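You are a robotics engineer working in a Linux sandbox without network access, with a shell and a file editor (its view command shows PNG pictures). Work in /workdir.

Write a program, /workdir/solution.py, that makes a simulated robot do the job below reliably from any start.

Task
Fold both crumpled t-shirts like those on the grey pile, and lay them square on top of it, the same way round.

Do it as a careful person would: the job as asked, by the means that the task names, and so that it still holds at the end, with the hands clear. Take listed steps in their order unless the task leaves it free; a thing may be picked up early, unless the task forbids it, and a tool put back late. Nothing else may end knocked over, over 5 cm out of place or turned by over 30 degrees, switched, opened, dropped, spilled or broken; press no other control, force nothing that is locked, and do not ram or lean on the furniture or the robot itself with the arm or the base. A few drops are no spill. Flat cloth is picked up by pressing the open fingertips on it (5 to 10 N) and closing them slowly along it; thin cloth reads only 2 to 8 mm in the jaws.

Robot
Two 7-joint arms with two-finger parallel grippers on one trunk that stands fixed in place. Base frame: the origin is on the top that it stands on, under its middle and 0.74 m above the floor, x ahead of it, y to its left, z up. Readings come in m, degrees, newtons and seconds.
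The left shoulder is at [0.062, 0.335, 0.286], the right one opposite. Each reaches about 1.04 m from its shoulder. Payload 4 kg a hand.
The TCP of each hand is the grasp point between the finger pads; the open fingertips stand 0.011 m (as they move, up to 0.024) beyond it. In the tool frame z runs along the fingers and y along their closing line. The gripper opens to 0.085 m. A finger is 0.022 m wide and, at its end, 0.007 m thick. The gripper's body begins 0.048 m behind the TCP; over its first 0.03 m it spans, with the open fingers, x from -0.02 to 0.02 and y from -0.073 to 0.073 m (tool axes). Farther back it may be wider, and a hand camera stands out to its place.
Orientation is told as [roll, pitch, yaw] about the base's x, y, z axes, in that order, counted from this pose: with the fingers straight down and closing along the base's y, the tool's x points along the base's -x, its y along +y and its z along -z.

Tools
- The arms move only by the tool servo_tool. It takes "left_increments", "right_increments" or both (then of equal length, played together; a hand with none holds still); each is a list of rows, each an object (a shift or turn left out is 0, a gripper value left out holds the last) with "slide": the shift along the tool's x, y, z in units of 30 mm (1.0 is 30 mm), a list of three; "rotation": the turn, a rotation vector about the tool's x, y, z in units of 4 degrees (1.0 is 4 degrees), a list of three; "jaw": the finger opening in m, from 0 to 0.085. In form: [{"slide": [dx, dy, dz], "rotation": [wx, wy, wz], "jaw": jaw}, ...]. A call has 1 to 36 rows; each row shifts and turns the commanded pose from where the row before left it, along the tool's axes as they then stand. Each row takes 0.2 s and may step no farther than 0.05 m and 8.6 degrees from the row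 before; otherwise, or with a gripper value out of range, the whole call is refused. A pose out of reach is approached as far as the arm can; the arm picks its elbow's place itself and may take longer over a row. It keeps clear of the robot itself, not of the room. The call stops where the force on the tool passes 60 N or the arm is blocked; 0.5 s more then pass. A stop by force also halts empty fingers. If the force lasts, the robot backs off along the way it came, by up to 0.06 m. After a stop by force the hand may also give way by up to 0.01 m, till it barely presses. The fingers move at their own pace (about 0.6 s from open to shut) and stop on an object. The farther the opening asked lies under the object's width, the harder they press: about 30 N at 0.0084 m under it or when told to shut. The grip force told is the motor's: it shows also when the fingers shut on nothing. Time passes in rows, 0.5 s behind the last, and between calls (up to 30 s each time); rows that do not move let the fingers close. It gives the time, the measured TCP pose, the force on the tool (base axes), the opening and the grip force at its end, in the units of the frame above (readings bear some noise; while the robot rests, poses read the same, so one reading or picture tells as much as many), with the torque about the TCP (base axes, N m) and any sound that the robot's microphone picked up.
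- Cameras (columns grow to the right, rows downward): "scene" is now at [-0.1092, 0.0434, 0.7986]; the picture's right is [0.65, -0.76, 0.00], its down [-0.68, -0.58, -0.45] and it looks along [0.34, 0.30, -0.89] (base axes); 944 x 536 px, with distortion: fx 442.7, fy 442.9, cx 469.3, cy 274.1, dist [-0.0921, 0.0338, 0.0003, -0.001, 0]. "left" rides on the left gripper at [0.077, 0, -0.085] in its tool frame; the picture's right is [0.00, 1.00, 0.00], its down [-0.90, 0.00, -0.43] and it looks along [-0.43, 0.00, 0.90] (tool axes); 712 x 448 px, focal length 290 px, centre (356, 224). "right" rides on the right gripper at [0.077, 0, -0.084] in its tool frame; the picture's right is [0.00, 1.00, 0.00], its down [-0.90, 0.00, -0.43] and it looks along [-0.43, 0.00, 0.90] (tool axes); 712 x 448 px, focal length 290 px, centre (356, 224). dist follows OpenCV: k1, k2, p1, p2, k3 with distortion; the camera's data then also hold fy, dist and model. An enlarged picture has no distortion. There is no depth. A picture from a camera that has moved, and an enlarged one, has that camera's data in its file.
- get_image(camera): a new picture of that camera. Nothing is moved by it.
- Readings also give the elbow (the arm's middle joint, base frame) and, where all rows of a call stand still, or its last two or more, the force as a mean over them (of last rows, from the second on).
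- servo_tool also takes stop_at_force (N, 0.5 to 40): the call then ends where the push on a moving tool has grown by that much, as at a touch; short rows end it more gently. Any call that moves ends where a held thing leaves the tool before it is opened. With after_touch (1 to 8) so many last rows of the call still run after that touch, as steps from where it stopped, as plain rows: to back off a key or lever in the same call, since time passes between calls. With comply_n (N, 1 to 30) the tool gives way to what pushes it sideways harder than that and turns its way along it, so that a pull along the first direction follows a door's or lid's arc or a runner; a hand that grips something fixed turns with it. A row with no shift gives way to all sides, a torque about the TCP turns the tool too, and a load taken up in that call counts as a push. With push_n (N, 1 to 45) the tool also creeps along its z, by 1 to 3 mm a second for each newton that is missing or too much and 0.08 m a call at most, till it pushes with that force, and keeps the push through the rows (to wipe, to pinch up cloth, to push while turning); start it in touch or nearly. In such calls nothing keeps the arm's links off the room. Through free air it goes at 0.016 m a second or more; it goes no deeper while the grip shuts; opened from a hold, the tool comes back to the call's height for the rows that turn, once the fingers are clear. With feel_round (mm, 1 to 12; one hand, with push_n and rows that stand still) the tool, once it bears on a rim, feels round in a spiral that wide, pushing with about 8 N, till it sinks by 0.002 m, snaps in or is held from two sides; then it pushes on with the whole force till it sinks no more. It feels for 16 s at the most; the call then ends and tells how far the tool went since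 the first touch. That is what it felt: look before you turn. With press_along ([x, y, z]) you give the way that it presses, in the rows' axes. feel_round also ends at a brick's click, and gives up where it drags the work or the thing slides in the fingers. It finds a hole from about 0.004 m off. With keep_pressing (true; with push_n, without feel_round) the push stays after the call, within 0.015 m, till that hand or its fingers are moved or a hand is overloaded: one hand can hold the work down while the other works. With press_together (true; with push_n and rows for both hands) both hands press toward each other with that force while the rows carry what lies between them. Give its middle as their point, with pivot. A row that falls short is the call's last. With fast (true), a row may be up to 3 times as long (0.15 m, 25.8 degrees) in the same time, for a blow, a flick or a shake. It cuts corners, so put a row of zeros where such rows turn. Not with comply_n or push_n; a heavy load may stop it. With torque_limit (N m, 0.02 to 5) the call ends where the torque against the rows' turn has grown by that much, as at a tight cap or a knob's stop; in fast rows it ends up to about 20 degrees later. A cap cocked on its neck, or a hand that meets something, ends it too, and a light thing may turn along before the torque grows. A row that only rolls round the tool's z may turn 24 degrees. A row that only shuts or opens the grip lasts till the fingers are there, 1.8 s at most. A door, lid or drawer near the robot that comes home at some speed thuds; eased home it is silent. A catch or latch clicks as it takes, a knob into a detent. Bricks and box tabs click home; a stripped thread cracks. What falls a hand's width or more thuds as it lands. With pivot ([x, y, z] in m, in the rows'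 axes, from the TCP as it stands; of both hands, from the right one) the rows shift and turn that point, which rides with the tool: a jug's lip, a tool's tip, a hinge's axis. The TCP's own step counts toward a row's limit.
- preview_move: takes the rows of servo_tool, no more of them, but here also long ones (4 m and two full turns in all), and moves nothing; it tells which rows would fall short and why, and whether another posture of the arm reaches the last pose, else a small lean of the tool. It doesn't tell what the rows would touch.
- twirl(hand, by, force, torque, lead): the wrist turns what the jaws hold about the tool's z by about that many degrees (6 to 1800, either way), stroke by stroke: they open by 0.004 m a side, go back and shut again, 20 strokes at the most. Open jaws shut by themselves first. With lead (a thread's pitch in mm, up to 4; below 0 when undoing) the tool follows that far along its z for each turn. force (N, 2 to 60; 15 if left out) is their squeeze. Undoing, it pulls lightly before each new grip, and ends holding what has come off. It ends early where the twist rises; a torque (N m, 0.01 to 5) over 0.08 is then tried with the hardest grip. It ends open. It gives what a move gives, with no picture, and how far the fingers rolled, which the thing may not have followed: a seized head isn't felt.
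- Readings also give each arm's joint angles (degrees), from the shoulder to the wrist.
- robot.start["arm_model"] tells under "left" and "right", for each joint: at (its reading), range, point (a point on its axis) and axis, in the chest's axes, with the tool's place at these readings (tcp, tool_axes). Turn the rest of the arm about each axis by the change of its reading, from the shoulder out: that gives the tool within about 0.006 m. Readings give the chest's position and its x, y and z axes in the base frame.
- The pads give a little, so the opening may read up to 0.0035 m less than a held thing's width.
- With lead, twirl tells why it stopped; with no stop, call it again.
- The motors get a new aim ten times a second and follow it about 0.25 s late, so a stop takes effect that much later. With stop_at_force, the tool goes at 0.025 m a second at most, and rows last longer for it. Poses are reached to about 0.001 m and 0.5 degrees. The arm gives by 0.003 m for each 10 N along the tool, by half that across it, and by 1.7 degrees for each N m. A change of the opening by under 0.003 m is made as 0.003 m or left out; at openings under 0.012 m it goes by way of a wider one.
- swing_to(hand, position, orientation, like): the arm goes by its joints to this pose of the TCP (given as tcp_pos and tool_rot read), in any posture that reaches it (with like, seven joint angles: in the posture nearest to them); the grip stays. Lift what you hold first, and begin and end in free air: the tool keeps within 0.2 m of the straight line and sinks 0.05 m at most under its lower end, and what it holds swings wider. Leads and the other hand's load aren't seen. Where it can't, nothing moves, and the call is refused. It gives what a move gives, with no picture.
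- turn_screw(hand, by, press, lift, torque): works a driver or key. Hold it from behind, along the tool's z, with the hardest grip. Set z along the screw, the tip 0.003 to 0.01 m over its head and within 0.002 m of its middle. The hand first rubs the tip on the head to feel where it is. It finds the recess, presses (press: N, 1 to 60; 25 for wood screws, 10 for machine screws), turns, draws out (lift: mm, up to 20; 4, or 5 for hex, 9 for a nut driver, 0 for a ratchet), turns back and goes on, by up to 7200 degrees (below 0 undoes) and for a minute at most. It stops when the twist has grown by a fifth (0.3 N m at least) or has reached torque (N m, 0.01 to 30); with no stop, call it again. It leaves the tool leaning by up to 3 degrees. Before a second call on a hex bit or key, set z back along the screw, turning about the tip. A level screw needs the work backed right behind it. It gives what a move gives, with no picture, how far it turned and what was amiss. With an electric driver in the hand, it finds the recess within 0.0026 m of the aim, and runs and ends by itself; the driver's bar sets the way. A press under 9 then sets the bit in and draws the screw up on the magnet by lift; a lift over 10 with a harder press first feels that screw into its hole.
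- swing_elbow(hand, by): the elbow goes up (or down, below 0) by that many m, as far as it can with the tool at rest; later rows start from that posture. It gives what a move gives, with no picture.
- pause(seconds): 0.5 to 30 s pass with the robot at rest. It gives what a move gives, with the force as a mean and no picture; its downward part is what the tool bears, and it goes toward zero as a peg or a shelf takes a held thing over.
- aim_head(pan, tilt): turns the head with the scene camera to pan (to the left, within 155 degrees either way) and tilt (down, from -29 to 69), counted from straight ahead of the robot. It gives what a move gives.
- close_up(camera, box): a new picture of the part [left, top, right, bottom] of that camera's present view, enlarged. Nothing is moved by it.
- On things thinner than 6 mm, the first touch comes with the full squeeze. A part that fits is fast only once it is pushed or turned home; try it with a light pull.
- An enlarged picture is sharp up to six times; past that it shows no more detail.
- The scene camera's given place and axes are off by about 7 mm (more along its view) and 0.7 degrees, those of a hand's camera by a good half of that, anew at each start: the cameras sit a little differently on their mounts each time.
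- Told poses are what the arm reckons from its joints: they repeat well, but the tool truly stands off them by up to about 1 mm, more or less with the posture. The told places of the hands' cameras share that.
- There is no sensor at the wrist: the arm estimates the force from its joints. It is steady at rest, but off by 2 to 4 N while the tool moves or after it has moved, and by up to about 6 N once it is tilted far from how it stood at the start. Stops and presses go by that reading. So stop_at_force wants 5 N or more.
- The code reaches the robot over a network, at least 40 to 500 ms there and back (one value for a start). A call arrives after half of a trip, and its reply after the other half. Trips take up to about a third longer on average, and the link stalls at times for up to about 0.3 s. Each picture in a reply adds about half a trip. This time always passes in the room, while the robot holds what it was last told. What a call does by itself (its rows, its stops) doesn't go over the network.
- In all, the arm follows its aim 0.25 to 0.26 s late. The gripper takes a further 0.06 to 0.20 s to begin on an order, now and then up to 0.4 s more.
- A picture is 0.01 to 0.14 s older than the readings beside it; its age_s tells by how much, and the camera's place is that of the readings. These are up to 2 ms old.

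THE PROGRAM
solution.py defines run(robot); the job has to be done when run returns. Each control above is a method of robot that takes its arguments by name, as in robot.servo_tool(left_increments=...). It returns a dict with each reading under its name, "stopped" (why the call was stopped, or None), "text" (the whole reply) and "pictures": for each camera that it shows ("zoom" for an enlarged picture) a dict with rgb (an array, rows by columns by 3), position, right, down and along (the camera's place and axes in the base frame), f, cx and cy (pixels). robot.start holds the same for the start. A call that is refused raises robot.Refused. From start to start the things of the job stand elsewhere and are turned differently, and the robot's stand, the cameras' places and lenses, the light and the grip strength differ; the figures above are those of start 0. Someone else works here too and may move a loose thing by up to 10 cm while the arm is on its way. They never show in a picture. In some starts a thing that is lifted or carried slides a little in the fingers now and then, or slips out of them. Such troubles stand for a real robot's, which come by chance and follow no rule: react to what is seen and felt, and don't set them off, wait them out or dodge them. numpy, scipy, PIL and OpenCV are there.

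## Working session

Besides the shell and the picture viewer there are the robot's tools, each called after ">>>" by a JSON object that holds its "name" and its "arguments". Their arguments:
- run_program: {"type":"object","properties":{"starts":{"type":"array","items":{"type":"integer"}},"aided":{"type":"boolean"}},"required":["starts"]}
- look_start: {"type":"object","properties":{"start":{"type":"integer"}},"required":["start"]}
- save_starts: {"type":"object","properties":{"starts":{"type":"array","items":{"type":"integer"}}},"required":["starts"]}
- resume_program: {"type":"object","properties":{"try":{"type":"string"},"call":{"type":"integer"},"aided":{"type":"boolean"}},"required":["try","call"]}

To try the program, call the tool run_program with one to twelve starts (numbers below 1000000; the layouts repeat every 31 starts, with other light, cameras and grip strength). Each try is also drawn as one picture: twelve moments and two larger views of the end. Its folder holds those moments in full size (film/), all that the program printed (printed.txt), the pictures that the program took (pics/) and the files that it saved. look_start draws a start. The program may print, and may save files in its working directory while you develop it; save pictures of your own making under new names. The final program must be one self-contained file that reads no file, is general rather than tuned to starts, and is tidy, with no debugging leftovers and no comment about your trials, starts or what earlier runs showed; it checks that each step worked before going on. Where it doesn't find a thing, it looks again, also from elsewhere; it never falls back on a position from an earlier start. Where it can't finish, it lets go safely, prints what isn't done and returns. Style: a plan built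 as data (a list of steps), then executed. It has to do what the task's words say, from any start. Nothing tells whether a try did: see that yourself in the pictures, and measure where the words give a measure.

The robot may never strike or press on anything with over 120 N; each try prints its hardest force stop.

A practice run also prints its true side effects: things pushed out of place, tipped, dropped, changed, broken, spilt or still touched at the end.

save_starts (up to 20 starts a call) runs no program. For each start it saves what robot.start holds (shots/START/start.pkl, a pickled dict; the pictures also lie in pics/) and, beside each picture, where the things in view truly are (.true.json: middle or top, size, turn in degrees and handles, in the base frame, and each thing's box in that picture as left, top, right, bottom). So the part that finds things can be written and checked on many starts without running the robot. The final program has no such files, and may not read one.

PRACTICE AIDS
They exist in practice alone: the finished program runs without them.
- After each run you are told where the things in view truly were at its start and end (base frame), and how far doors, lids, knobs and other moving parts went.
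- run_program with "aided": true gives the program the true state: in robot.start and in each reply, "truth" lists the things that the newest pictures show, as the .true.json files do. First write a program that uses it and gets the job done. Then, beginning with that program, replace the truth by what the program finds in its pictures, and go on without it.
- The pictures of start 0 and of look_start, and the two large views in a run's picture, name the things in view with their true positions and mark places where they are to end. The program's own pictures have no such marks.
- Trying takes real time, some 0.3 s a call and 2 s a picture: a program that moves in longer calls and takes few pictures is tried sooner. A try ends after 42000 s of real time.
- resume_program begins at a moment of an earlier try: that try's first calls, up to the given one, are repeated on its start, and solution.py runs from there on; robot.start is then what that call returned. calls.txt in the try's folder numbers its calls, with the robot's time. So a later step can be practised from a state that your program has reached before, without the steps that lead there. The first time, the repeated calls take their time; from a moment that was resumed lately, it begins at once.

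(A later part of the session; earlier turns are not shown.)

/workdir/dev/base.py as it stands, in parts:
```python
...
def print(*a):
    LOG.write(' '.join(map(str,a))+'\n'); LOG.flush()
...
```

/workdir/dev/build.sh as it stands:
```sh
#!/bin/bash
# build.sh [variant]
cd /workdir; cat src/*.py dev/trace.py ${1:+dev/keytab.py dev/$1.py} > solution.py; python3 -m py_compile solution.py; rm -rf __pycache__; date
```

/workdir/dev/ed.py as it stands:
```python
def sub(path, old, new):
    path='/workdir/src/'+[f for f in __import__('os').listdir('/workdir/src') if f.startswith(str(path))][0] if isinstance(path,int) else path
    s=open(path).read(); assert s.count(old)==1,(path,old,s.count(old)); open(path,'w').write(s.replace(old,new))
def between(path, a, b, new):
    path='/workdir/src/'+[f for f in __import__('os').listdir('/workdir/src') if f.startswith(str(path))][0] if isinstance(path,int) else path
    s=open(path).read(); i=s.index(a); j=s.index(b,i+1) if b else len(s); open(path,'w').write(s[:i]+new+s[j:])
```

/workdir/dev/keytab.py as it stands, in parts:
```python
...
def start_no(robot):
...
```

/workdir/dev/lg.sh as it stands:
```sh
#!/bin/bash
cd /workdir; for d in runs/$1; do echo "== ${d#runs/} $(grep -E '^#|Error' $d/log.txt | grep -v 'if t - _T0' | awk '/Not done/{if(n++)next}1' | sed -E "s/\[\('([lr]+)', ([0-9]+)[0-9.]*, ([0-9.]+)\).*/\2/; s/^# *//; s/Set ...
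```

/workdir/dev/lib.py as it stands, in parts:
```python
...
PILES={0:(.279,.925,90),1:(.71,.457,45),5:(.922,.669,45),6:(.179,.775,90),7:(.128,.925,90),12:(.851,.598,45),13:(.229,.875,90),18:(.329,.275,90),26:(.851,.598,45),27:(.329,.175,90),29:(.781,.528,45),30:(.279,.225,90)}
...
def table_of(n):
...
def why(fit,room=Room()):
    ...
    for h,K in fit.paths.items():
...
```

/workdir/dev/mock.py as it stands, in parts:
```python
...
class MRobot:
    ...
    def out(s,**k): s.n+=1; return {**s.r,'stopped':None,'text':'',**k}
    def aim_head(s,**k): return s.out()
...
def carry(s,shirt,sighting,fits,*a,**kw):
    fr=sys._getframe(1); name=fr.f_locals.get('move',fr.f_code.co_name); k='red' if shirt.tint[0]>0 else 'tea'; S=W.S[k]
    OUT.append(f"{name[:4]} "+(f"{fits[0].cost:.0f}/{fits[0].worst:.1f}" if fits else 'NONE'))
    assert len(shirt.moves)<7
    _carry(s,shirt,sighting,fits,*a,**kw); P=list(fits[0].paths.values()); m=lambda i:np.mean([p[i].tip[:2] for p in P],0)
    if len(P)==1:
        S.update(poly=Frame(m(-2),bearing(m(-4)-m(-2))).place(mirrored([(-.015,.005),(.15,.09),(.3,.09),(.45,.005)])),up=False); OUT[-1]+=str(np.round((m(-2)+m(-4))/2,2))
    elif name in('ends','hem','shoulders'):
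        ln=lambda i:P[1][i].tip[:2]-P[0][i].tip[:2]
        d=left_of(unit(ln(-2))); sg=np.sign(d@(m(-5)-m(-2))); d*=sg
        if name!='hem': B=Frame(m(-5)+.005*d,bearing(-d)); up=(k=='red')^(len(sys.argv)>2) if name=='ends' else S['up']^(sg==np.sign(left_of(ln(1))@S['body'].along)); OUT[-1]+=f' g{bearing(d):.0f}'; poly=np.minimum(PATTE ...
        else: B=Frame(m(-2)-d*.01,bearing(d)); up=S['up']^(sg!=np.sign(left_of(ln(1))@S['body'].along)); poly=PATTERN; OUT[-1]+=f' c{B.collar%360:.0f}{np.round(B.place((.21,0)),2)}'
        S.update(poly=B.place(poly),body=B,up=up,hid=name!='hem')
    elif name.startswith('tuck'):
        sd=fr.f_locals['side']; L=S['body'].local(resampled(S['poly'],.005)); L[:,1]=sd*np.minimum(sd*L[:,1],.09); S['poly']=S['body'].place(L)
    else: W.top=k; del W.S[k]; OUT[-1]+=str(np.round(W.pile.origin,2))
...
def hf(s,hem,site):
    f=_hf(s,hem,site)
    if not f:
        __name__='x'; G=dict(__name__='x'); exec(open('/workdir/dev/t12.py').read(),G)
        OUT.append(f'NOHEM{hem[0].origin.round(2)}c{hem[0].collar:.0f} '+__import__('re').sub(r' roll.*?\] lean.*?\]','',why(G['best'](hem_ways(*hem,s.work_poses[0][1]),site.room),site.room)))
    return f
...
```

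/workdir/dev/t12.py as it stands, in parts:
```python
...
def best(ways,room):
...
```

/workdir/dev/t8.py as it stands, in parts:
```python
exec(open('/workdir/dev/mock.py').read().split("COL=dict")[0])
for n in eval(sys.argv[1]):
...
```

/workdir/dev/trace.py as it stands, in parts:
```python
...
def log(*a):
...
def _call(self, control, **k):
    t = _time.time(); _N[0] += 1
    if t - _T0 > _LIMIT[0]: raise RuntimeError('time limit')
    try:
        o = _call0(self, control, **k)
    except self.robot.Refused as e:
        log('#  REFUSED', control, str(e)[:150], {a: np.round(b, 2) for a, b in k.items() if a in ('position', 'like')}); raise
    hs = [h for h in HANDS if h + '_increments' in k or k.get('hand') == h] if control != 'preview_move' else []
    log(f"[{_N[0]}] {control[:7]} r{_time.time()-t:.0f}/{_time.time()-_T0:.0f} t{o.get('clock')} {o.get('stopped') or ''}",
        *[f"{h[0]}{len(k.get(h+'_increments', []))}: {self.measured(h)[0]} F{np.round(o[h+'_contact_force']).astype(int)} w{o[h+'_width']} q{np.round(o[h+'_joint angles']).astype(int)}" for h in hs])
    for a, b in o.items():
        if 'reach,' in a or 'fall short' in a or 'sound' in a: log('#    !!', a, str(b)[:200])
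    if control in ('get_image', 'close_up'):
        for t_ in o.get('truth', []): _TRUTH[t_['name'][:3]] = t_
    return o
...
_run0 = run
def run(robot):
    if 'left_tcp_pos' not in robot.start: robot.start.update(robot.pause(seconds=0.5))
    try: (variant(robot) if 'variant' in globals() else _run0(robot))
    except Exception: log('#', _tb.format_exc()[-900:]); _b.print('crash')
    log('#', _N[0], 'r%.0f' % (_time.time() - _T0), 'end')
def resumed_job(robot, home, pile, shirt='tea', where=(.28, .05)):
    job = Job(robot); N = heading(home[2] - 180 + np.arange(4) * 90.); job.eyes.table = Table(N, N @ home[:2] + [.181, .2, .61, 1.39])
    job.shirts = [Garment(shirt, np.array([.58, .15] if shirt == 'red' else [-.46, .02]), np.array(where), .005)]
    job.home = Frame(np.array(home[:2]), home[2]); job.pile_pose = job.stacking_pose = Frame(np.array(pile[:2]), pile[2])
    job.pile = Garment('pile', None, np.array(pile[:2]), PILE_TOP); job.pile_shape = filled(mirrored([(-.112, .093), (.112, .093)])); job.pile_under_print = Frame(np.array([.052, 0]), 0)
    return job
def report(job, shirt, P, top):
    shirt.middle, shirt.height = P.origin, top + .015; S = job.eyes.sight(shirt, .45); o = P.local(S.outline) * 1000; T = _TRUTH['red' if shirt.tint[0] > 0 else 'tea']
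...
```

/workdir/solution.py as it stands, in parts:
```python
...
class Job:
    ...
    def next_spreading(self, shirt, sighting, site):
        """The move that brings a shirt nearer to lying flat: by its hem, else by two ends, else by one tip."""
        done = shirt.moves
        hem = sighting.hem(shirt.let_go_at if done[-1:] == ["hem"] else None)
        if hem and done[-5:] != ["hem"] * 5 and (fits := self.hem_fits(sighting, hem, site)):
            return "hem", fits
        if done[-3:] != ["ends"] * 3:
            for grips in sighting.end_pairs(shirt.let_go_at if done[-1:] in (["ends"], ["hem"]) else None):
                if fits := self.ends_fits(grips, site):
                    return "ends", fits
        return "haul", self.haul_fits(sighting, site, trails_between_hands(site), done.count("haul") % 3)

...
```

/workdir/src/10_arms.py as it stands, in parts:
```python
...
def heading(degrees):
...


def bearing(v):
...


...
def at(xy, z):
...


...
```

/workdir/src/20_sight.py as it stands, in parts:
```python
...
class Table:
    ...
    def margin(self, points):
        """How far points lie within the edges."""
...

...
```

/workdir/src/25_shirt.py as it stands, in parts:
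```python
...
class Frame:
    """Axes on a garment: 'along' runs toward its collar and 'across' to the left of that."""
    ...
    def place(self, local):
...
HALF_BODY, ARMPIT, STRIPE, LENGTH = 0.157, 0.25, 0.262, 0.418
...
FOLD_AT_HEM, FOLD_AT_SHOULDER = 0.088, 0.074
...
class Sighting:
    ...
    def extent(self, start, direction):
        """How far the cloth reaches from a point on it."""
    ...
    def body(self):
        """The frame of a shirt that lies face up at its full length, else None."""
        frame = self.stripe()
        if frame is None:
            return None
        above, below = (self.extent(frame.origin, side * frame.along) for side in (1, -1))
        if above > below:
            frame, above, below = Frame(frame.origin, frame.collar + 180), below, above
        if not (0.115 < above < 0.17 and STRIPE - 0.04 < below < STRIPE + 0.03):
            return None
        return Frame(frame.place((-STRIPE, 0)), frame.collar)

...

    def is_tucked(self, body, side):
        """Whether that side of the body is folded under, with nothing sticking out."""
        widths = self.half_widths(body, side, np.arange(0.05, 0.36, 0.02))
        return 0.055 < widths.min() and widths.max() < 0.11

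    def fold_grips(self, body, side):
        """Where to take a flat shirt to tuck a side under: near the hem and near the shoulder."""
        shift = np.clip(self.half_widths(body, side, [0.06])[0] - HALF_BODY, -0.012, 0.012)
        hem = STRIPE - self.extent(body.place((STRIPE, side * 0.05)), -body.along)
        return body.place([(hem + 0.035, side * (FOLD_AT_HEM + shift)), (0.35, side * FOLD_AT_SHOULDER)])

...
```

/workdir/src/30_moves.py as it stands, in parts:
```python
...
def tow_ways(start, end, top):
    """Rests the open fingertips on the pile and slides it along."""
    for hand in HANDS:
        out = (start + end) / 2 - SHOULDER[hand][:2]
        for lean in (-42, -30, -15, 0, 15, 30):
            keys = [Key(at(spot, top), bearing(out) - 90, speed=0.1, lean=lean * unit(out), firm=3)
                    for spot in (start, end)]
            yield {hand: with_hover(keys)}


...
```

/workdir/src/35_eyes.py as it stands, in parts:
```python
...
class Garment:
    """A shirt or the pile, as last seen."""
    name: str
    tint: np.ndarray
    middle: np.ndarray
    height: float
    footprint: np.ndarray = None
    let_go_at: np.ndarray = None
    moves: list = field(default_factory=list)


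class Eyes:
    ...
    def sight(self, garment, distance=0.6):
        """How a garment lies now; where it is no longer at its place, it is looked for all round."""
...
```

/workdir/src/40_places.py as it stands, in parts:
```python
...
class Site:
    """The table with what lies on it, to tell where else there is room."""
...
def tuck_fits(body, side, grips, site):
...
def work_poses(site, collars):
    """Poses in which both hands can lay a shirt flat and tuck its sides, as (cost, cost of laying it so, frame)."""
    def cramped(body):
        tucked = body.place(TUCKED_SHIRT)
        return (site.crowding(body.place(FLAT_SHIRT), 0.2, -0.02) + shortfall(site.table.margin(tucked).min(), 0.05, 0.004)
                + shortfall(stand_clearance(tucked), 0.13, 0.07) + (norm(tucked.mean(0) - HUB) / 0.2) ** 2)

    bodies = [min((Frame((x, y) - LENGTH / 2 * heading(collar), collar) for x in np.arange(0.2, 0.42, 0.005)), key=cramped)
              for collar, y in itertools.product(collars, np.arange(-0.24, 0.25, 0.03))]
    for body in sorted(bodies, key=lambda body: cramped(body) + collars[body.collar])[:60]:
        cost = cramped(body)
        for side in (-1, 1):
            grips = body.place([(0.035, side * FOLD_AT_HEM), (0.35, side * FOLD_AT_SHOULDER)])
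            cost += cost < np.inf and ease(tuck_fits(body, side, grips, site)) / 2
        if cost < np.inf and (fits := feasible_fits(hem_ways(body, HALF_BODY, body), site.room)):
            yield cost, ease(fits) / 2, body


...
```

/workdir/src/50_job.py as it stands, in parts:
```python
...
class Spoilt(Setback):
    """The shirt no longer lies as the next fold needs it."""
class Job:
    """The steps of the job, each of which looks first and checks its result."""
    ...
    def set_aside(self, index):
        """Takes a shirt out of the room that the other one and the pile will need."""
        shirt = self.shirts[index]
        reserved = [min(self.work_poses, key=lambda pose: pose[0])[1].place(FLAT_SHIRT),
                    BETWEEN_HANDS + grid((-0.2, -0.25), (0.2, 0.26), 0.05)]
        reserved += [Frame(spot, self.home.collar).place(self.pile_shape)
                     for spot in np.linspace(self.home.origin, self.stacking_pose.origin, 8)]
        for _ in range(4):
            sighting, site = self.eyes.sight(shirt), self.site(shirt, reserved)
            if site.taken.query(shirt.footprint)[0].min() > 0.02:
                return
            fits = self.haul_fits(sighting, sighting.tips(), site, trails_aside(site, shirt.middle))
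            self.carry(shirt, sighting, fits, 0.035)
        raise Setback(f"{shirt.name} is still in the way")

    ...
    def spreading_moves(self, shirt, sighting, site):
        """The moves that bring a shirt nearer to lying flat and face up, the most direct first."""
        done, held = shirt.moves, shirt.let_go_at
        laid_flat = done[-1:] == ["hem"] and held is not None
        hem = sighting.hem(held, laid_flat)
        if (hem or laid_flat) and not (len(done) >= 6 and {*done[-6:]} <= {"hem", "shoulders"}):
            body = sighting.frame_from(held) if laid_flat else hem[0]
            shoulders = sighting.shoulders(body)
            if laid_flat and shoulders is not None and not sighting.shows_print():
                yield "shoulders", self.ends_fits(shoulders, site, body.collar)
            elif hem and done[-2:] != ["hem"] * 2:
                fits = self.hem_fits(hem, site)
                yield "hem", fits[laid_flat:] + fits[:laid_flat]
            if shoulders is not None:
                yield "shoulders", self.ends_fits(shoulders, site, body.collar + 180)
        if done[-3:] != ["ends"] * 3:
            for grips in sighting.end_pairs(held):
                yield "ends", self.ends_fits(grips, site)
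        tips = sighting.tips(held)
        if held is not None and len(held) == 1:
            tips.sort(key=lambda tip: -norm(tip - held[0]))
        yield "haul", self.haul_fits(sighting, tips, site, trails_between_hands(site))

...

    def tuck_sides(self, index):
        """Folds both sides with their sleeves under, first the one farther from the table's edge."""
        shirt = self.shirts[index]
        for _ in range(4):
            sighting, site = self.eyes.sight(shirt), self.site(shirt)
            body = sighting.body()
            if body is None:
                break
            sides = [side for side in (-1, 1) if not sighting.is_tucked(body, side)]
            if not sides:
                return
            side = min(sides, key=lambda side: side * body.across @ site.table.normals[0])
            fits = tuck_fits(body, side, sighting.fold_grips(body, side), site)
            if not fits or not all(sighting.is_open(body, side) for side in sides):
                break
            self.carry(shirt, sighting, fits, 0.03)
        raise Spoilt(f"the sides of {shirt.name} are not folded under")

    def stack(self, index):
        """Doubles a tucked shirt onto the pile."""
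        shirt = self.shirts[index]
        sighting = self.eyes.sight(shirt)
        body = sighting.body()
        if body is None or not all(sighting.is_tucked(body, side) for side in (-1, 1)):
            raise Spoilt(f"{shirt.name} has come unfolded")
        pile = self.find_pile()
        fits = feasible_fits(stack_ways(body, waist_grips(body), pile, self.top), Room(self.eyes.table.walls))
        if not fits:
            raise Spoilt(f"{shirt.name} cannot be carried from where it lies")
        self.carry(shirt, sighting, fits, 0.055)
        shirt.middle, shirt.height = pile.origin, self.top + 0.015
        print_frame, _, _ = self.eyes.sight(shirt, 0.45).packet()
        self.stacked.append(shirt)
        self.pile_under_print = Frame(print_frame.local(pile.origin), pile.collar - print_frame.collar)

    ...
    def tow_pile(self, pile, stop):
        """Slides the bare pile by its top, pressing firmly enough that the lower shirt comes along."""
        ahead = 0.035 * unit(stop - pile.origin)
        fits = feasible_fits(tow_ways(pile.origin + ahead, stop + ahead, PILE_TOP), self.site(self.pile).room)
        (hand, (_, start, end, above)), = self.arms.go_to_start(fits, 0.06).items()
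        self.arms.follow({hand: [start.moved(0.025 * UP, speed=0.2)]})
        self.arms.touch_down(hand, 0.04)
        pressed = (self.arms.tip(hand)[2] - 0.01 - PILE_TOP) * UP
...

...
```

```bash
cd /workdir && python3 - <<'E'
exec(open('dev/ed.py').read())
between(25,"        return Frame(frame.place((-STRIPE, 0)), frame.collar)","    def is_tucked",'''        body, offsets = Frame(frame.place((-STRIPE, 0)), frame.collar), []
        for side in (-1, 1):
            half = np.median(self.half_widths(body, side, (0.06, 0.08, 0.1)))
            if half > 0.04 and not self.overhangs(body, side, [0.08]).all():
                offsets.append(side * (half - (HALF_BODY if half > 0.122 else FOLD_AT_HEM)))
        frame.collar -= np.degrees(np.mean(offsets or 0) / (STRIPE - 0.08))
        return Frame(frame.place((-STRIPE, 0)), frame.collar)

    def half_widths(self, body, side, levels):
        return np.array([self.extent(body.place((level, 0)), side * body.across) for level in levels])

    def overhangs(self, body, side, levels):
        """At which of those levels that side of the body reaches the table's edge."""
        return self.table.margin(body.place(np.c_[levels, side * self.half_widths(body, side, levels)])) < 0.003

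    def is_open(self, body, side):
        """Whether that side of the body lies spread out."""
        levels = (0.06, 0.13, 0.2)
        lacking = HALF_BODY - self.half_widths(body, side, levels)
        return ((np.abs(lacking) < 0.025) | self.overhangs(body, side, levels) & (lacking > 0)).all()

''')
between(25,"        shift = np.clip(self.half_widths","        hem = STRIPE","")
sub(25,"side * (FOLD_AT_HEM + shift)","side * FOLD_AT_HEM")
sub(25,"return 0.055 < widths.min() and widths.max() < 0.11","return 0.05 < widths.min() and widths.max() < 0.115")
between(50,"    def tuck_sides(","    def stack(",'''    def tuck_sides(self, index):
        """Folds both sides with their sleeves under, first the one farther from the table's edge."""
        shirt = self.shirts[index]
        while True:
            sighting, site = self.eyes.sight(shirt), self.site(shirt)
            body = sighting.body()
            sides = [side for side in (-1, 1) if side not in shirt.tucked]
            if not (body and all(sighting.is_tucked(body, side) for side in shirt.tucked)
                    and all(sighting.is_open(body, side) for side in sides)):
                raise Spoilt(f"the sides of {shirt.name} do not lie as they should")
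            if not sides:
                return
            side = min(sides, key=lambda side: side * body.across @ site.table.normals[0])
            fits = tuck_fits(body, side, sighting.fold_grips(body, side), site)
            if not fits:
                raise Spoilt(f"{shirt.name} cannot be folded where it lies")
            shirt.moves.append("fold")
            self.carry(shirt, sighting, fits, 0.03)
            shirt.tucked.append(side)

''')
sub(35,"    moves: list = field(default_factory=list)\n","    moves: list = field(default_factory=list)\n    tucked: list = field(default_factory=list)\n")
sub(50,'''        shirt = self.shirts[index]
        for _ in range(16):''','''        shirt = self.shirts[index]
        shirt.tucked = []
        for _ in range(16):''')
sub(50,"done, held = shirt.moves, shirt.let_go_at\n",'done = shirt.moves\n        held = None if done[-1:] in ([], ["fold"]) else shirt.let_go_at\n')
sub(50,"        self.carry(shirt, sighting, fits, 0.055)","        self.carry(shirt, sighting, fits, 0.055)")
sub('dev/mock.py',"len(shirt.moves)<7","len(shirt.moves)<10")
E
export OMP_NUM_THREADS=1;  (timeout 550 python3 dev/mock.py 6, > /tmp/m1 2>&1 & timeout 550 python3 dev/mock.py 7, > /tmp/m2 2>&1; wait); cat /tmp/m1 /tmp/m2; cat > dev/t14.py <<'E'
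__name__='x'; exec(open('/workdir/dev/t12.py').read()); import re
T=table_of(5); R=Site(T).room; p=np.array(PILES[5][:2]); u=-heading(45)
for a in(.035,.06):
  for w in list(tow_ways(p+a*u,p+(a+.2)*u,.04))[:2]: print(re.sub(r' roll.*?\] ',' ',why(best([w],R),R)))
E
python3 dev/t14.py
```

```text
6 95s 146 set_ 15/0.9[-0.16 -0.48] | haul 4/0.4[0.21 0.04] | ends 9/0.2 g0 | hem 3/0.6 c90[0.24 0.  ] | shou 7/0.5 g-0 | haul 2/0.7[0.23 0.01] | ends 9/0.3 | LOOP FAIL
7 46s 277 set_ 24/0.9[-0.16  0.66] | haul 5/0.4[0.21 0.12] | ends 14/0.3 g0 | hem 3/0.5 c270[0.21 0.03] | shou 14/0.6 g-1 | tuck 2/0.3 | tuck 1/0.1 | tow l0/0.0 | stac 18/0.9[0.26 0.53] | haul 22/0.7[0.28 0.14] | haul 3/0.3[ 0.23 -0.01] | ends 13/0.4 g-0 | stac 18/1.0[0.26 0.53] | pus l14/0.6 | pus l12/0.8 END
108.5/1.62 l j5@2.0=1.6 lean[45, 42, 41, 40]
2.6/1.01 l far@1.0=1.0 lean[44, 30, 30, 30]
252.1/1.69 l j5@2.0=1.7 lean[41, 41, 41, 38]
0.3/0.43 l far@1.0=0.4 lean[37, 30, 30, 30]
```

```bash
cd /workdir && python3 - <<'E'
exec(open('dev/ed.py').read())
sub(30,"(-42, -30, -15, 0, 15, 30)","(-42, -36, -30, -15, 0, 15, 30)")
sub(50,"ahead = 0.035 *","ahead = 0.05 *")
sub('dev/trace.py',"_TRUTH[t_['name'][:3]] = t_","_TRUTH['top' if t_['name'][0] == 'f' and t_['centre'][2] > .02 else t_['name'][:3]] = t_")
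sub('dev/trace.py',"    log('#', _N[0], 'r%.0f' % (_time.time() - _T0), 'end')\n","""    log('#', _N[0], 'r%.0f' % (_time.time() - _T0), 'end')
    if _JOB and _JOB[0].stacked:
        P = at(_JOB[0].pile_pose.origin, .05); robot.aim_head(pan=float(bearing(P[:2] + [.11, 0])), tilt=45); p = robot.get_image(camera='scene')['pictures']['scene']
        l = (P - p['position']) @ np.array([p['right'], p['down'], p['along']]).T; c = l[:2] / l[2] * p['f'] + [p['cx'], p['cy']]; r = np.array([.2, .17]) * p['f'] / l[2]
        o = robot.close_up(camera='scene', box=[int(x) for x in (*(c - r), *(c + r))]); cv2.imwrite('end.jpg', o['pictures']['zoom']['rgb'][..., ::-1]); _pickle.dump(o.get('truth'), open('end.pk', 'wb'))
_JOB = []; _mp0 = make_plan
def make_plan(job): _JOB.append(job); return _mp0(job)
""")
E
cat > dev/v6.py <<'E'
def variant(robot):
    i=[6,7,13,5,28,30,23,0,1,19,9,24].index(start_no(robot)); _LIMIT[0]=7000; s0=Job.spread
    def spread(self,index):
        global FOLD_AT_SHOULDER,FOLD_AT_HEM,TUCK_PULL,TUCK_TWISTS,STACK_ARCH,STACK_PULL
        t,k=(i+index)%3,(i//3+index)%2 if i>1 else 0
        FOLD_AT_SHOULDER,FOLD_AT_HEM,TUCK_PULL,TUCK_TWISTS=[(.074,.088,0,(0,90)),(.07,.084,.01,(0,90)),(.076,.088,0,(90,0))][t]
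        STACK_ARCH,STACK_PULL=[(44,.005),(52,.009)][k]; log('#','V',f'T{t}K{k}'); return s0(self,index)
    Job.spread=spread; _run0(robot)
E
dev/build.sh v6
```

```text
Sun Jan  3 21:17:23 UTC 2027
```

>>> {"name": "run_program", "arguments": {"starts": [6,7,13,5,28,30,23,0,1,19,9,24], "aided": true}}

```text
start 6: the program ran to its end; ended at 874 s after 251 calls; force stops 0; side effects: teal tee is still touched; picture: runs/032_start6/film.png
truly, at the start (base frame, m): red t-shirt middle [0.176, -0.066, 0.026], its own corners (two of the hem, then the upper outer ends) [[0.157, -0.065, 0.001], [0.205, -0.111, 0.001], [0.236, -0.14, 0.005], [0.092, -0.013, 0.001]], the middle of its top edge [0.207, -0.177, 0.001], 24% lying open; teal t-shirt middle [0.208, 0.45, 0.026], its own corners (two of the hem, then the upper outer ends) [[0.218, 0.434, 0.001], [0.226, 0.5, 0.001], [0.23, 0.542, 0.005], [0.216, 0.351, 0.001]], the middle of its top edge [0.277, 0.542, 0.001], 24% lying open; folded grey t-shirt middle [0.179, 0.775, 0.031], turned 91.0 degrees; folded grey t-shirt middle [0.179, 0.783, 0.01], turned 89.0 degrees
truly, at the end (base frame, m): red t-shirt middle [-0.151, 0.592, 0.013], its own corners (two of the hem, then the upper outer ends) [[-0.095, 0.771, 0.002], [-0.178, 0.79, 0.003], [-0.237, 0.577, 0.023], [-0.087, 0.641, 0.018]], the middle of its top edge [-0.146, 0.414, 0.02], 37% lying open; teal t-shirt middle [0.265, -0.27, 0.112], its own corners (two of the hem, then the upper outer ends) [[0.291, -0.24, 0.155], [0.318, -0.277, 0.259], [0.271, -0.325, 0.001], [0.223, -0.18, 0.001]], the middle of its top edge [0.219, -0.21, 0.002], 15% lying open
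crash

start 7: the program ran to its end; ended at 782 s after 250 calls; force stops 0; side effects: teal tee is still touched; picture: runs/032_start7/film.png
truly, at the start (base frame, m): red t-shirt middle [0.172, -0.002, 0.026], its own corners (two of the hem, then the upper outer ends) [[0.153, 0.001, 0.001], [0.198, -0.048, 0.001], [0.227, -0.079, 0.005], [0.092, 0.057, 0.001]], the middle of its top edge [0.196, -0.114, 0.001], 24% lying open; teal t-shirt middle [0.091, 0.634, 0.026], its own corners (two of the hem, then the upper outer ends) [[0.109, 0.627, 0.001], [0.075, 0.685, 0.001], [0.053, 0.721, 0.005], [0.157, 0.56, 0.001]], the middle of its top edge [0.091, 0.749, 0.001], 24% lying open
truly, at the end (base frame, m): red t-shirt middle [-0.261, 0.643, 0.013], its own corners (two of the hem, then the upper outer ends) [[-0.282, 0.614, 0.001], [-0.142, 0.8, 0.002], [-0.113, 0.792, 0.007], [-0.388, 0.454, 0.02]], the middle of its top edge [-0.234, 0.643, 0.015], 39% lying open; teal t-shirt middle [0.211, 0.03, -0.009], its own corners (two of the hem, then the upper outer ends) [[0.066, 0.251, 0.002], [0.323, 0.249, -0.047], [0.324, -0.074, -0.138], [0.078, -0.063, 0.001]], the middle of its top edge [0.221, -0.162, 0.002], 78% lying open
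crash

start 13: the program ran to its end; ended at 983 s after 235 calls; force stops 0; side effects: none; picture: runs/032_start13/film.png
truly, at the start (base frame, m): red t-shirt middle [0.258, -0.068, 0.026], its own corners (two of the hem, then the upper outer ends) [[0.24, -0.063, 0.001], [0.28, -0.117, 0.001], [0.306, -0.15, 0.005], [0.184, -0.003, 0.001]], the middle of its top edge [0.272, -0.182, 0.001], 24% lying open; teal t-shirt middle [0.182, 0.589, 0.026], its own corners (two of the hem, then the upper outer ends) [[0.194, 0.575, 0.001], [0.192, 0.642, 0.001], [0.19, 0.684, 0.005], [0.204, 0.493, 0.001]], the middle of its top edge [0.237, 0.69, 0.001], 24% lying open
truly, at the end (base frame, m): red t-shirt middle [-0.164, 0.618, 0.015], its own corners (two of the hem, then the upper outer ends) [[-0.182, 0.614, 0.002], [-0.216, 0.808, 0.005], [-0.174, 0.805, 0.001], [-0.166, 0.397, 0.003]], the middle of its top edge [-0.092, 0.619, 0.002], 38% lying open; teal t-shirt middle [0.241, 0.059, 0.005], its own corners (two of the hem, then the upper outer ends) [[0.367, -0.157, 0.005], [0.104, -0.159, 0.009], [0.129, 0.156, 0.001], [0.387, 0.154, 0.001]], the middle of its top edge [0.234, 0.251, 0.002], 87% lying open
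crash

start 5: the program ran to its end; ended at 747 s after 292 calls; force stops 0; side effects: tee pile was pushed out of place; picture: runs/032_start5/film.png
truly, at the start (base frame, m): red t-shirt middle [0.274, 0.08, 0.026], its own corners (two of the hem, then the upper outer ends) [[0.268, 0.098, 0.001], [0.243, 0.036, 0.001], [0.227, -0.003, 0.005], [0.293, 0.177, 0.001]], the middle of its top edge [0.182, 0.01, 0.001], 24% lying open; teal t-shirt middle [0.699, 0.429, 0.026], its own corners (two of the hem, then the upper outer ends) [[0.696, 0.41, 0.001], [0.747, 0.453, 0.001], [0.779, 0.48, 0.005], [0.638, 0.351, 0.001]], the middle of its top edge [0.813, 0.448, 0.001], 24% lying open
truly, at the end (base frame, m): red t-shirt middle [0.422, 0.664, 0.011], its own corners (two of the hem, then the upper outer ends) [[0.482, 0.678, 0.002], [0.242, 0.633, 0.002], [0.21, 0.656, 0.001], [0.624, 0.681, 0.017]], the middle of its top edge [0.415, 0.595, 0.025], 41% lying open; teal t-shirt middle [0.257, 0.065, 0.01], its own corners (two of the hem, then the upper outer ends) [[0.238, -0.144, 0.009], [0.316, -0.161, 0.002], [0.289, 0.165, 0.012], [0.292, 0.183, 0.009]], the middle of its top edge [0.258, 0.26, 0.002], 48% lying open
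Not done: have the pile within reach for the first shirt

start 28: the program ran to its end; ended at 875 s after 297 calls; force stops 0; side effects: red tee is still touched; picture: runs/032_start28/film.png
truly, at the start (base frame, m): red t-shirt middle [0.274, -0.689, 0.026], its own corners (two of the hem, then the upper outer ends) [[0.256, -0.686, 0.001], [0.299, -0.737, 0.001], [0.326, -0.769, 0.005], [0.197, -0.628, 0.001]], the middle of its top edge [0.294, -0.803, 0.001], 24% lying open; teal t-shirt middle [0.356, -0.112, 0.026], its own corners (two of the hem, then the upper outer ends) [[0.369, -0.125, 0.001], [0.362, -0.058, 0.001], [0.357, -0.017, 0.005], [0.386, -0.206, 0.001]], the middle of its top edge [0.403, -0.007, 0.001], 24% lying open; folded grey t-shirt middle [0.329, 0.175, 0.031], turned 91.0 degrees; folded grey t-shirt middle [0.33, 0.183, 0.01], turned 89.0 degrees
truly, at the end (base frame, m): red t-shirt middle [0.259, -0.203, 0.009], its own corners (two of the hem, then the upper outer ends) [[0.09, -0.067, 0.002], [0.167, -0.155, 0.002], [0.264, -0.45, 0.016], [0.378, -0.017, 0.008]], the middle of its top edge [0.422, -0.269, 0.006], 64% lying open; teal t-shirt middle [0.339, 0.175, 0.058], its own corners (two of the hem, then the upper outer ends) [[0.28, 0.117, 0.046], [0.264, 0.235, 0.048], [0.298, 0.189, 0.054], [0.294, 0.17, 0.066]], the middle of its top edge [0.224, 0.171, 0.043], 29% lying open
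crash

start 30: the program ran to its end; ended at 658 s after 241 calls; force stops 0; side effects: none; picture: runs/032_start30/film.png
truly, at the start (base frame, m): red t-shirt middle [0.216, -0.677, 0.026], its own corners (two of the hem, then the upper outer ends) [[0.197, -0.678, 0.001], [0.251, -0.718, 0.001], [0.285, -0.743, 0.005], [0.127, -0.634, 0.001]], the middle of its top edge [0.261, -0.783, 0.001], 24% lying open; teal t-shirt middle [0.285, -0.056, 0.026], its own corners (two of the hem, then the upper outer ends) [[0.297, -0.07, 0.001], [0.297, -0.003, 0.001], [0.296, 0.039, 0.005], [0.305, -0.153, 0.001]], the middle of its top edge [0.343, 0.044, 0.001], 24% lying open
truly, at the end (base frame, m): red t-shirt middle [0.216, -0.677, 0.026], its own corners (two of the hem, then the upper outer ends) [[0.197, -0.678, 0.001], [0.251, -0.718, 0.001], [0.285, -0.743, 0.005], [0.127, -0.634, 0.001]], the middle of its top edge [0.261, -0.783, 0.001], 24% lying open; teal t-shirt middle [0.272, -0.131, 0.007], its own corners (two of the hem, then the upper outer ends) [[0.423, 0.094, 0.002], [0.175, 0.036, 0.002], [0.118, -0.227, 0.001], [0.435, -0.228, 0.007]], the middle of its top edge [0.249, -0.306, 0.002], 84% lying open; folded grey t-shirt middle [0.279, 0.225, 0.031], turned 91.0 degrees; folded grey t-shirt middle [0.28, 0.233, 0.01], turned 89.0 degrees
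Not done: fold the sides of the first shirt under

start 23: the program ran to its end; ended at 816 s after 268 calls; force stops 0; side effects: tee pile was pushed out of place; red tee is still touched; picture: runs/032_start23/film.png
truly, at the start (base frame, m): red t-shirt middle [0.291, -0.217, 0.026], its own corners (two of the hem, then the upper outer ends) [[0.273, -0.212, 0.001], [0.313, -0.265, 0.001], [0.34, -0.299, 0.005], [0.216, -0.152, 0.001]], the middle of its top edge [0.305, -0.331, 0.001], 24% lying open; teal t-shirt middle [0.348, 0.378, 0.026], its own corners (two of the hem, then the upper outer ends) [[0.366, 0.37, 0.001], [0.335, 0.429, 0.001], [0.315, 0.467, 0.005], [0.411, 0.301, 0.001]], the middle of its top edge [0.354, 0.493, 0.001], 24% lying open
truly, at the end (base frame, m): red t-shirt middle [0.283, 0.006, 0.016], its own corners (two of the hem, then the upper outer ends) [[0.359, -0.061, 0.002], [0.351, 0.001, 0.006], [0.299, 0.258, 0.017], [0.27, -0.185, 0.001]], the middle of its top edge [0.372, 0.023, 0.002], 38% lying open; teal t-shirt middle [0.341, 0.476, 0.055], its own corners (two of the hem, then the upper outer ends) [[0.255, 0.399, 0.046], [0.268, 0.533, 0.053], [0.278, 0.493, 0.047], [0.296, 0.437, 0.047]], the middle of its top edge [0.22, 0.466, 0.054], 29% lying open; folded grey t-shirt middle [0.337, 0.472, 0.031], turned 91.0 degrees; folded grey t-shirt middle [0.338, 0.481, 0.01], turned 88.0 degrees
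crash

start 0: the program ran to its end; ended at 895 s after 290 calls; force stops 0; side effects: tee pile was pushed out of place; red tee is still touched; picture: runs/032_start0/film.png
truly, at the start (base frame, m): red t-shirt middle [0.301, -0.028, 0.026], its own corners (two of the hem, then the upper outer ends) [[0.284, -0.02, 0.001], [0.316, -0.079, 0.001], [0.336, -0.116, 0.005], [0.238, 0.049, 0.001]], the middle of its top edge [0.297, -0.143, 0.001], 24% lying open; teal t-shirt middle [0.303, 0.621, 0.026], its own corners (two of the hem, then the upper outer ends) [[0.314, 0.605, 0.001], [0.316, 0.672, 0.001], [0.317, 0.715, 0.005], [0.319, 0.523, 0.001]], the middle of its top edge [0.364, 0.718, 0.001], 24% lying open
truly, at the end (base frame, m): red t-shirt middle [0.282, 0.022, 0.01], its own corners (two of the hem, then the upper outer ends) [[0.255, -0.208, 0.002], [0.406, -0.161, 0.004], [0.244, 0.137, 0.001], [0.261, 0.07, 0.001]], the middle of its top edge [0.209, 0.198, 0.002], 52% lying open; teal t-shirt middle [0.345, 0.489, 0.059], its own corners (two of the hem, then the upper outer ends) [[0.265, 0.419, 0.043], [0.246, 0.546, 0.046], [0.303, 0.478, 0.061], [0.289, 0.535, 0.062]], the middle of its top edge [0.237, 0.483, 0.043], 26% lying open; folded grey t-shirt middle [0.332, 0.482, 0.031], turned 91.0 degrees; folded grey t-shirt middle [0.333, 0.491, 0.01], turned 88.0 degrees
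crash

start 1: the program ran to its end; ended at 833 s after 281 calls; force stops 0; side effects: teal tee is still touched; picture: runs/032_start1/film.png
truly, at the start (base frame, m): red t-shirt middle [0.108, -0.145, 0.026], its own corners (two of the hem, then the upper outer ends) [[0.107, -0.126, 0.001], [0.068, -0.181, 0.001], [0.043, -0.215, 0.005], [0.149, -0.055, 0.001]], the middle of its top edge [0.003, -0.191, 0.001], 24% lying open; teal t-shirt middle [0.5, 0.221, 0.026], its own corners (two of the hem, then the upper outer ends) [[0.507, 0.203, 0.001], [0.527, 0.267, 0.001], [0.539, 0.307, 0.005], [0.489, 0.122, 0.001]], the middle of its top edge [0.585, 0.298, 0.001], 24% lying open
truly, at the end (base frame, m): red t-shirt middle [0.439, 0.63, 0.012], its own corners (two of the hem, then the upper outer ends) [[0.382, 0.71, 0.002], [0.397, 0.449, 0.012], [0.349, 0.437, 0.001], [0.564, 0.787, 0.017]], the middle of its top edge [0.385, 0.653, 0.019], 34% lying open; teal t-shirt middle [0.309, 0.16, 0.012], its own corners (two of the hem, then the upper outer ends) [[0.401, 0.098, 0.006], [0.162, -0.033, 0.025], [0.443, -0.006, 0.001], [0.282, 0.384, 0.016]], the middle of its top edge [0.445, 0.253, 0.002], 58% lying open; folded grey t-shirt middle [0.71, 0.457, 0.031], turned 46.0 degrees; folded grey t-shirt middle [0.716, 0.462, 0.01], turned 44.0 degrees
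crash

start 19: the program ran to its end; ended at 973 s after 276 calls; force stops 0; side effects: none; picture: runs/032_start19/film.png
truly, at the start (base frame, m): red t-shirt middle [0.249, -0.259, 0.026], its own corners (two of the hem, then the upper outer ends) [[0.235, -0.247, 0.001], [0.248, -0.313, 0.001], [0.257, -0.354, 0.005], [0.211, -0.168, 0.001]], the middle of its top edge [0.213, -0.368, 0.001], 24% lying open; teal t-shirt middle [0.406, 0.416, 0.026], its own corners (two of the hem, then the upper outer ends) [[0.421, 0.403, 0.001], [0.408, 0.469, 0.001], [0.399, 0.51, 0.005], [0.444, 0.324, 0.001]], the middle of its top edge [0.444, 0.524, 0.001], 24% lying open
truly, at the end (base frame, m): red t-shirt middle [0.148, -0.6, 0.009], its own corners (two of the hem, then the upper outer ends) [[0.137, -0.719, -0.079], [0.351, -0.604, 0.002], [0.337, -0.592, 0.005], [-0.055, -0.613, 0.01]], the middle of its top edge [0.132, -0.581, 0.012], 45% lying open; teal t-shirt middle [0.216, 0.017, 0.009], its own corners (two of the hem, then the upper outer ends) [[0.21, 0.269, 0.002], [0.427, 0.092, 0.013], [0.183, -0.019, 0.001], [0.328, -0.015, 0.005]], the middle of its top edge [0.124, -0.149, 0.002], 51% lying open; folded grey t-shirt middle [0.329, 0.675, 0.031], turned 91.0 degrees; folded grey t-shirt middle [0.329, 0.684, 0.01], turned 89.0 degrees
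crash

start 9: the program ran to its end; ended at 893 s after 271 calls; force stops 0; side effects: teal tee is still touched; picture: runs/032_start9/film.png
truly, at the start (base frame, m): red t-shirt middle [0.235, -0.049, 0.026], its own corners (two of the hem, then the upper outer ends) [[0.23, -0.031, 0.001], [0.202, -0.092, 0.001], [0.185, -0.13, 0.005], [0.257, 0.047, 0.001]], the middle of its top edge [0.14, -0.115, 0.001], 24% lying open; teal t-shirt middle [0.604, 0.386, 0.026], its own corners (two of the hem, then the upper outer ends) [[0.608, 0.368, 0.001], [0.636, 0.429, 0.001], [0.652, 0.468, 0.005], [0.582, 0.29, 0.001]], the middle of its top edge [0.697, 0.453, 0.001], 24% lying open
truly, at the end (base frame, m): red t-shirt middle [0.439, 0.609, 0.012], its own corners (two of the hem, then the upper outer ends) [[0.398, 0.673, 0.002], [0.352, 0.43, 0.001], [0.342, 0.417, 0.016], [0.566, 0.79, 0.017]], the middle of its top edge [0.385, 0.645, 0.021], 36% lying open; teal t-shirt middle [0.232, 0.008, 0.017], its own corners (two of the hem, then the upper outer ends) [[0.304, 0.18, 0.02], [0.263, 0.099, 0.025], [0.229, -0.216, 0.042], [0.177, 0.099, 0.001]], the middle of its top edge [0.288, -0.025, 0.002], 31% lying open
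crash

start 24: the program ran to its end; ended at 1084 s after 331 calls; force stops 0; side effects: teal tee is still touched; picture: runs/032_start24/film.png
truly, at the start (base frame, m): red t-shirt middle [0.31, -0.334, 0.026], its own corners (two of the hem, then the upper outer ends) [[0.292, -0.329, 0.001], [0.329, -0.384, 0.001], [0.353, -0.419, 0.005], [0.24, -0.264, 0.001]], the middle of its top edge [0.317, -0.449, 0.001], 24% lying open; teal t-shirt middle [0.343, 0.3, 0.026], its own corners (two of the hem, then the upper outer ends) [[0.359, 0.29, 0.001], [0.336, 0.353, 0.001], [0.321, 0.393, 0.005], [0.395, 0.216, 0.001]], the middle of its top edge [0.364, 0.413, 0.001], 24% lying open
truly, at the end (base frame, m): red t-shirt middle [0.167, -0.606, 0.013], its own corners (two of the hem, then the upper outer ends) [[0.222, -0.545, 0.024], [0.38, -0.65, 0.008], [0.344, -0.651, 0.001], [-0.029, -0.594, 0.034]], the middle of its top edge [0.121, -0.616, 0.002], 37% lying open; teal t-shirt middle [0.253, 0.014, 0.009], its own corners (two of the hem, then the upper outer ends) [[0.376, -0.179, 0.031], [0.153, -0.219, 0.027], [0.292, 0.081, 0.014], [0.435, 0.158, 0.003]], the middle of its top edge [0.185, 0.206, 0.002], 73% lying open
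crash
```

```bash
cd /workdir; sed -i "s/s\/the (first|second) shirt \/\/\"/s\/the (first|second) shirt \/\/; s\/REFUSED.*\/REF\/; s\/: the sides of.*\/SPOILT\/; \/\\\\^\\\\^|Runtime\/d\"/" dev/lg.sh; dev/lg.sh '032*' 36 420
```

```text
== 032_start0 21 set 5|V T1K0|38 haul 1|52 ends 3|68 ends 4|85 hem 2|104 tuck 1|120 tuck 0|140 tow 0|152 tow 0|170 stack 6|V T2K1|189 ends 8|208 hem 1|225 shoulders 2|242 hem 2|261 tuck 1|277 tuck 0|288 r7077 end|
== 032_start1 19 set 3|V T2K0|38 haul 1|52 ends 1|69 ends 1|86 haul 1|100 ends 2|117 ends 1|134 hem 2|153 tuck 6|169 tuck 0|185 SPOILT|V T2K0|189 haul 2|205 ends 1|222 haul 1|236 ends 1|257 haul 1|271 ends 2|282 r7081 end|
== 032_start13 19 set 16|REF|V T2K0|37 haul 3|52 ends 6|68 hem 3|85 shoulders 5|102 ends 4|118 ends 5|137 ends 9|154 haul 1|169 ends 4|185 ends 5|194 : stopped in row 14 (left hand):|V T2K0|201 ends 5|217 hem 3|234 shoulders 5|236 r7011 end|
== 032_start19 19 set 5|V T0K1|37 haul 1|51 ends 1|67 ends 2|84 hem 2|105 tuck 0|121 tuck 0|137 SPOILT|V T0K1|141 ends 1|157 haul 1|172 ends 2|190 tuck 2|206 tuck 0|222 SPOILT|V T0K1|226 ends 4|245 ends 2|264 ends 5|277 r7009 end|
== 032_start23 19 set 5|V T0K0|37 haul 1|51 ends 1|67 hem 1|90 tuck 0|106 tuck 0|124 tow 0|140 stack 6|V T1K1|161 haul 4|176 ends 1|192 hem 2|209 shoulders 2|226 ends 1|243 haul 1|257 ends 1|r hand, keys in paths.items()}, open|266 r7005 end|
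== 032_start24 21 set 4|V T2K1|37 haul 1|51 ends 3|67 hem 2|90 tuck 0|106 tuck 0|126 : has come unfolded|V T2K1|130 ends 3|146 ends 3|167 ends 4|184 haul 0|199 ends 2|215 ends 3|232 hem 2|253 tuck 1|269 tuck 0|285 SPOILT|V T2K1|289 ends 4|305 ends 3|322 hem 2|332 r7205 end|
== 032_start28 V T1K1|23 haul 3|37 ends 1|56 haul 4|70 ends 2|91 ends 1|108 hem 3|127 tuck 2|143 tuck 0|165 stack 9|V T2K0|184 haul 4|199 ends 2|218 hem 3|235 shoulders 5|252 haul 4|266 ends 2|283 ends 1|295 r7020 end|
== 032_start30 V T2K1|23 haul 3|37 haul 3|56 ends 2|75 hem 2|92 hem 3|109 ends 5|126 hem 3|143 hem 3|162 tuck 2|169 : has been moved|175 tuck 2|182 : has been moved|188 tuck 2|195 : has been moved|201 tuck 2|208 : has been moved|214 tuck 2|221 : has been moved|227 tuck 2|234 : has been moved|241 Not done: fold the sides of unde|241 r4258 end|
== 032_start5 22 set 3|V T0K1|39 haul 1|53 ends 1|70 ends 1|87 hem 2|106 tuck 1|122 tuck 0|142 tow 0|152 tow 0|162 tow 0|172 tow 0|182 tow 0|188 : the fingers met nothing|195 tow 0|201 : the fingers met nothing|208 tow 0|214 : the fingers met nothing|221 tow 0|227 : the fingers met nothing|234 tow 0|240 : the fingers met nothing|247 tow 0|253 : the fingers met nothing|260 tow []|260 : the arms find no way to make t|266 tow []|266 
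== 032_start6 20 set 15|REF|V T0K0|38 haul 3|53 ends 8|69 ends 7|85 ends 7|101 haul 1|117 ends 8|133 ends 7|149 ends 7|165 haul 1|180 haul 1|197 ends 7|213 ends 7|229 haul 1|243 haul 2|252 r7038 end|
== 032_start7 22 set 23|REF|V T1K0|40 haul 4|57 ends 12|75 ends 11|91 haul 2|105 haul 2|119 haul 1|133 ends 11|151 ends 10|167 ends 10|183 haul 2|197 ends 11|215 ends 11|235 hem 4|n sight|251 r7019 end|
== 032_start9 27 set 3|V T1K1|46 haul 1|60 ends 1|77 ends 1|94 haul 1|108 ends 1|125 ends 2|142 hem 2|161 tuck 0|177 tuck 0|193 SPOILT|V T1K1|197 ends 2|214 ends 2|231 ends 2|248 haul 1|262 ends 2|272 r7050 end|
```

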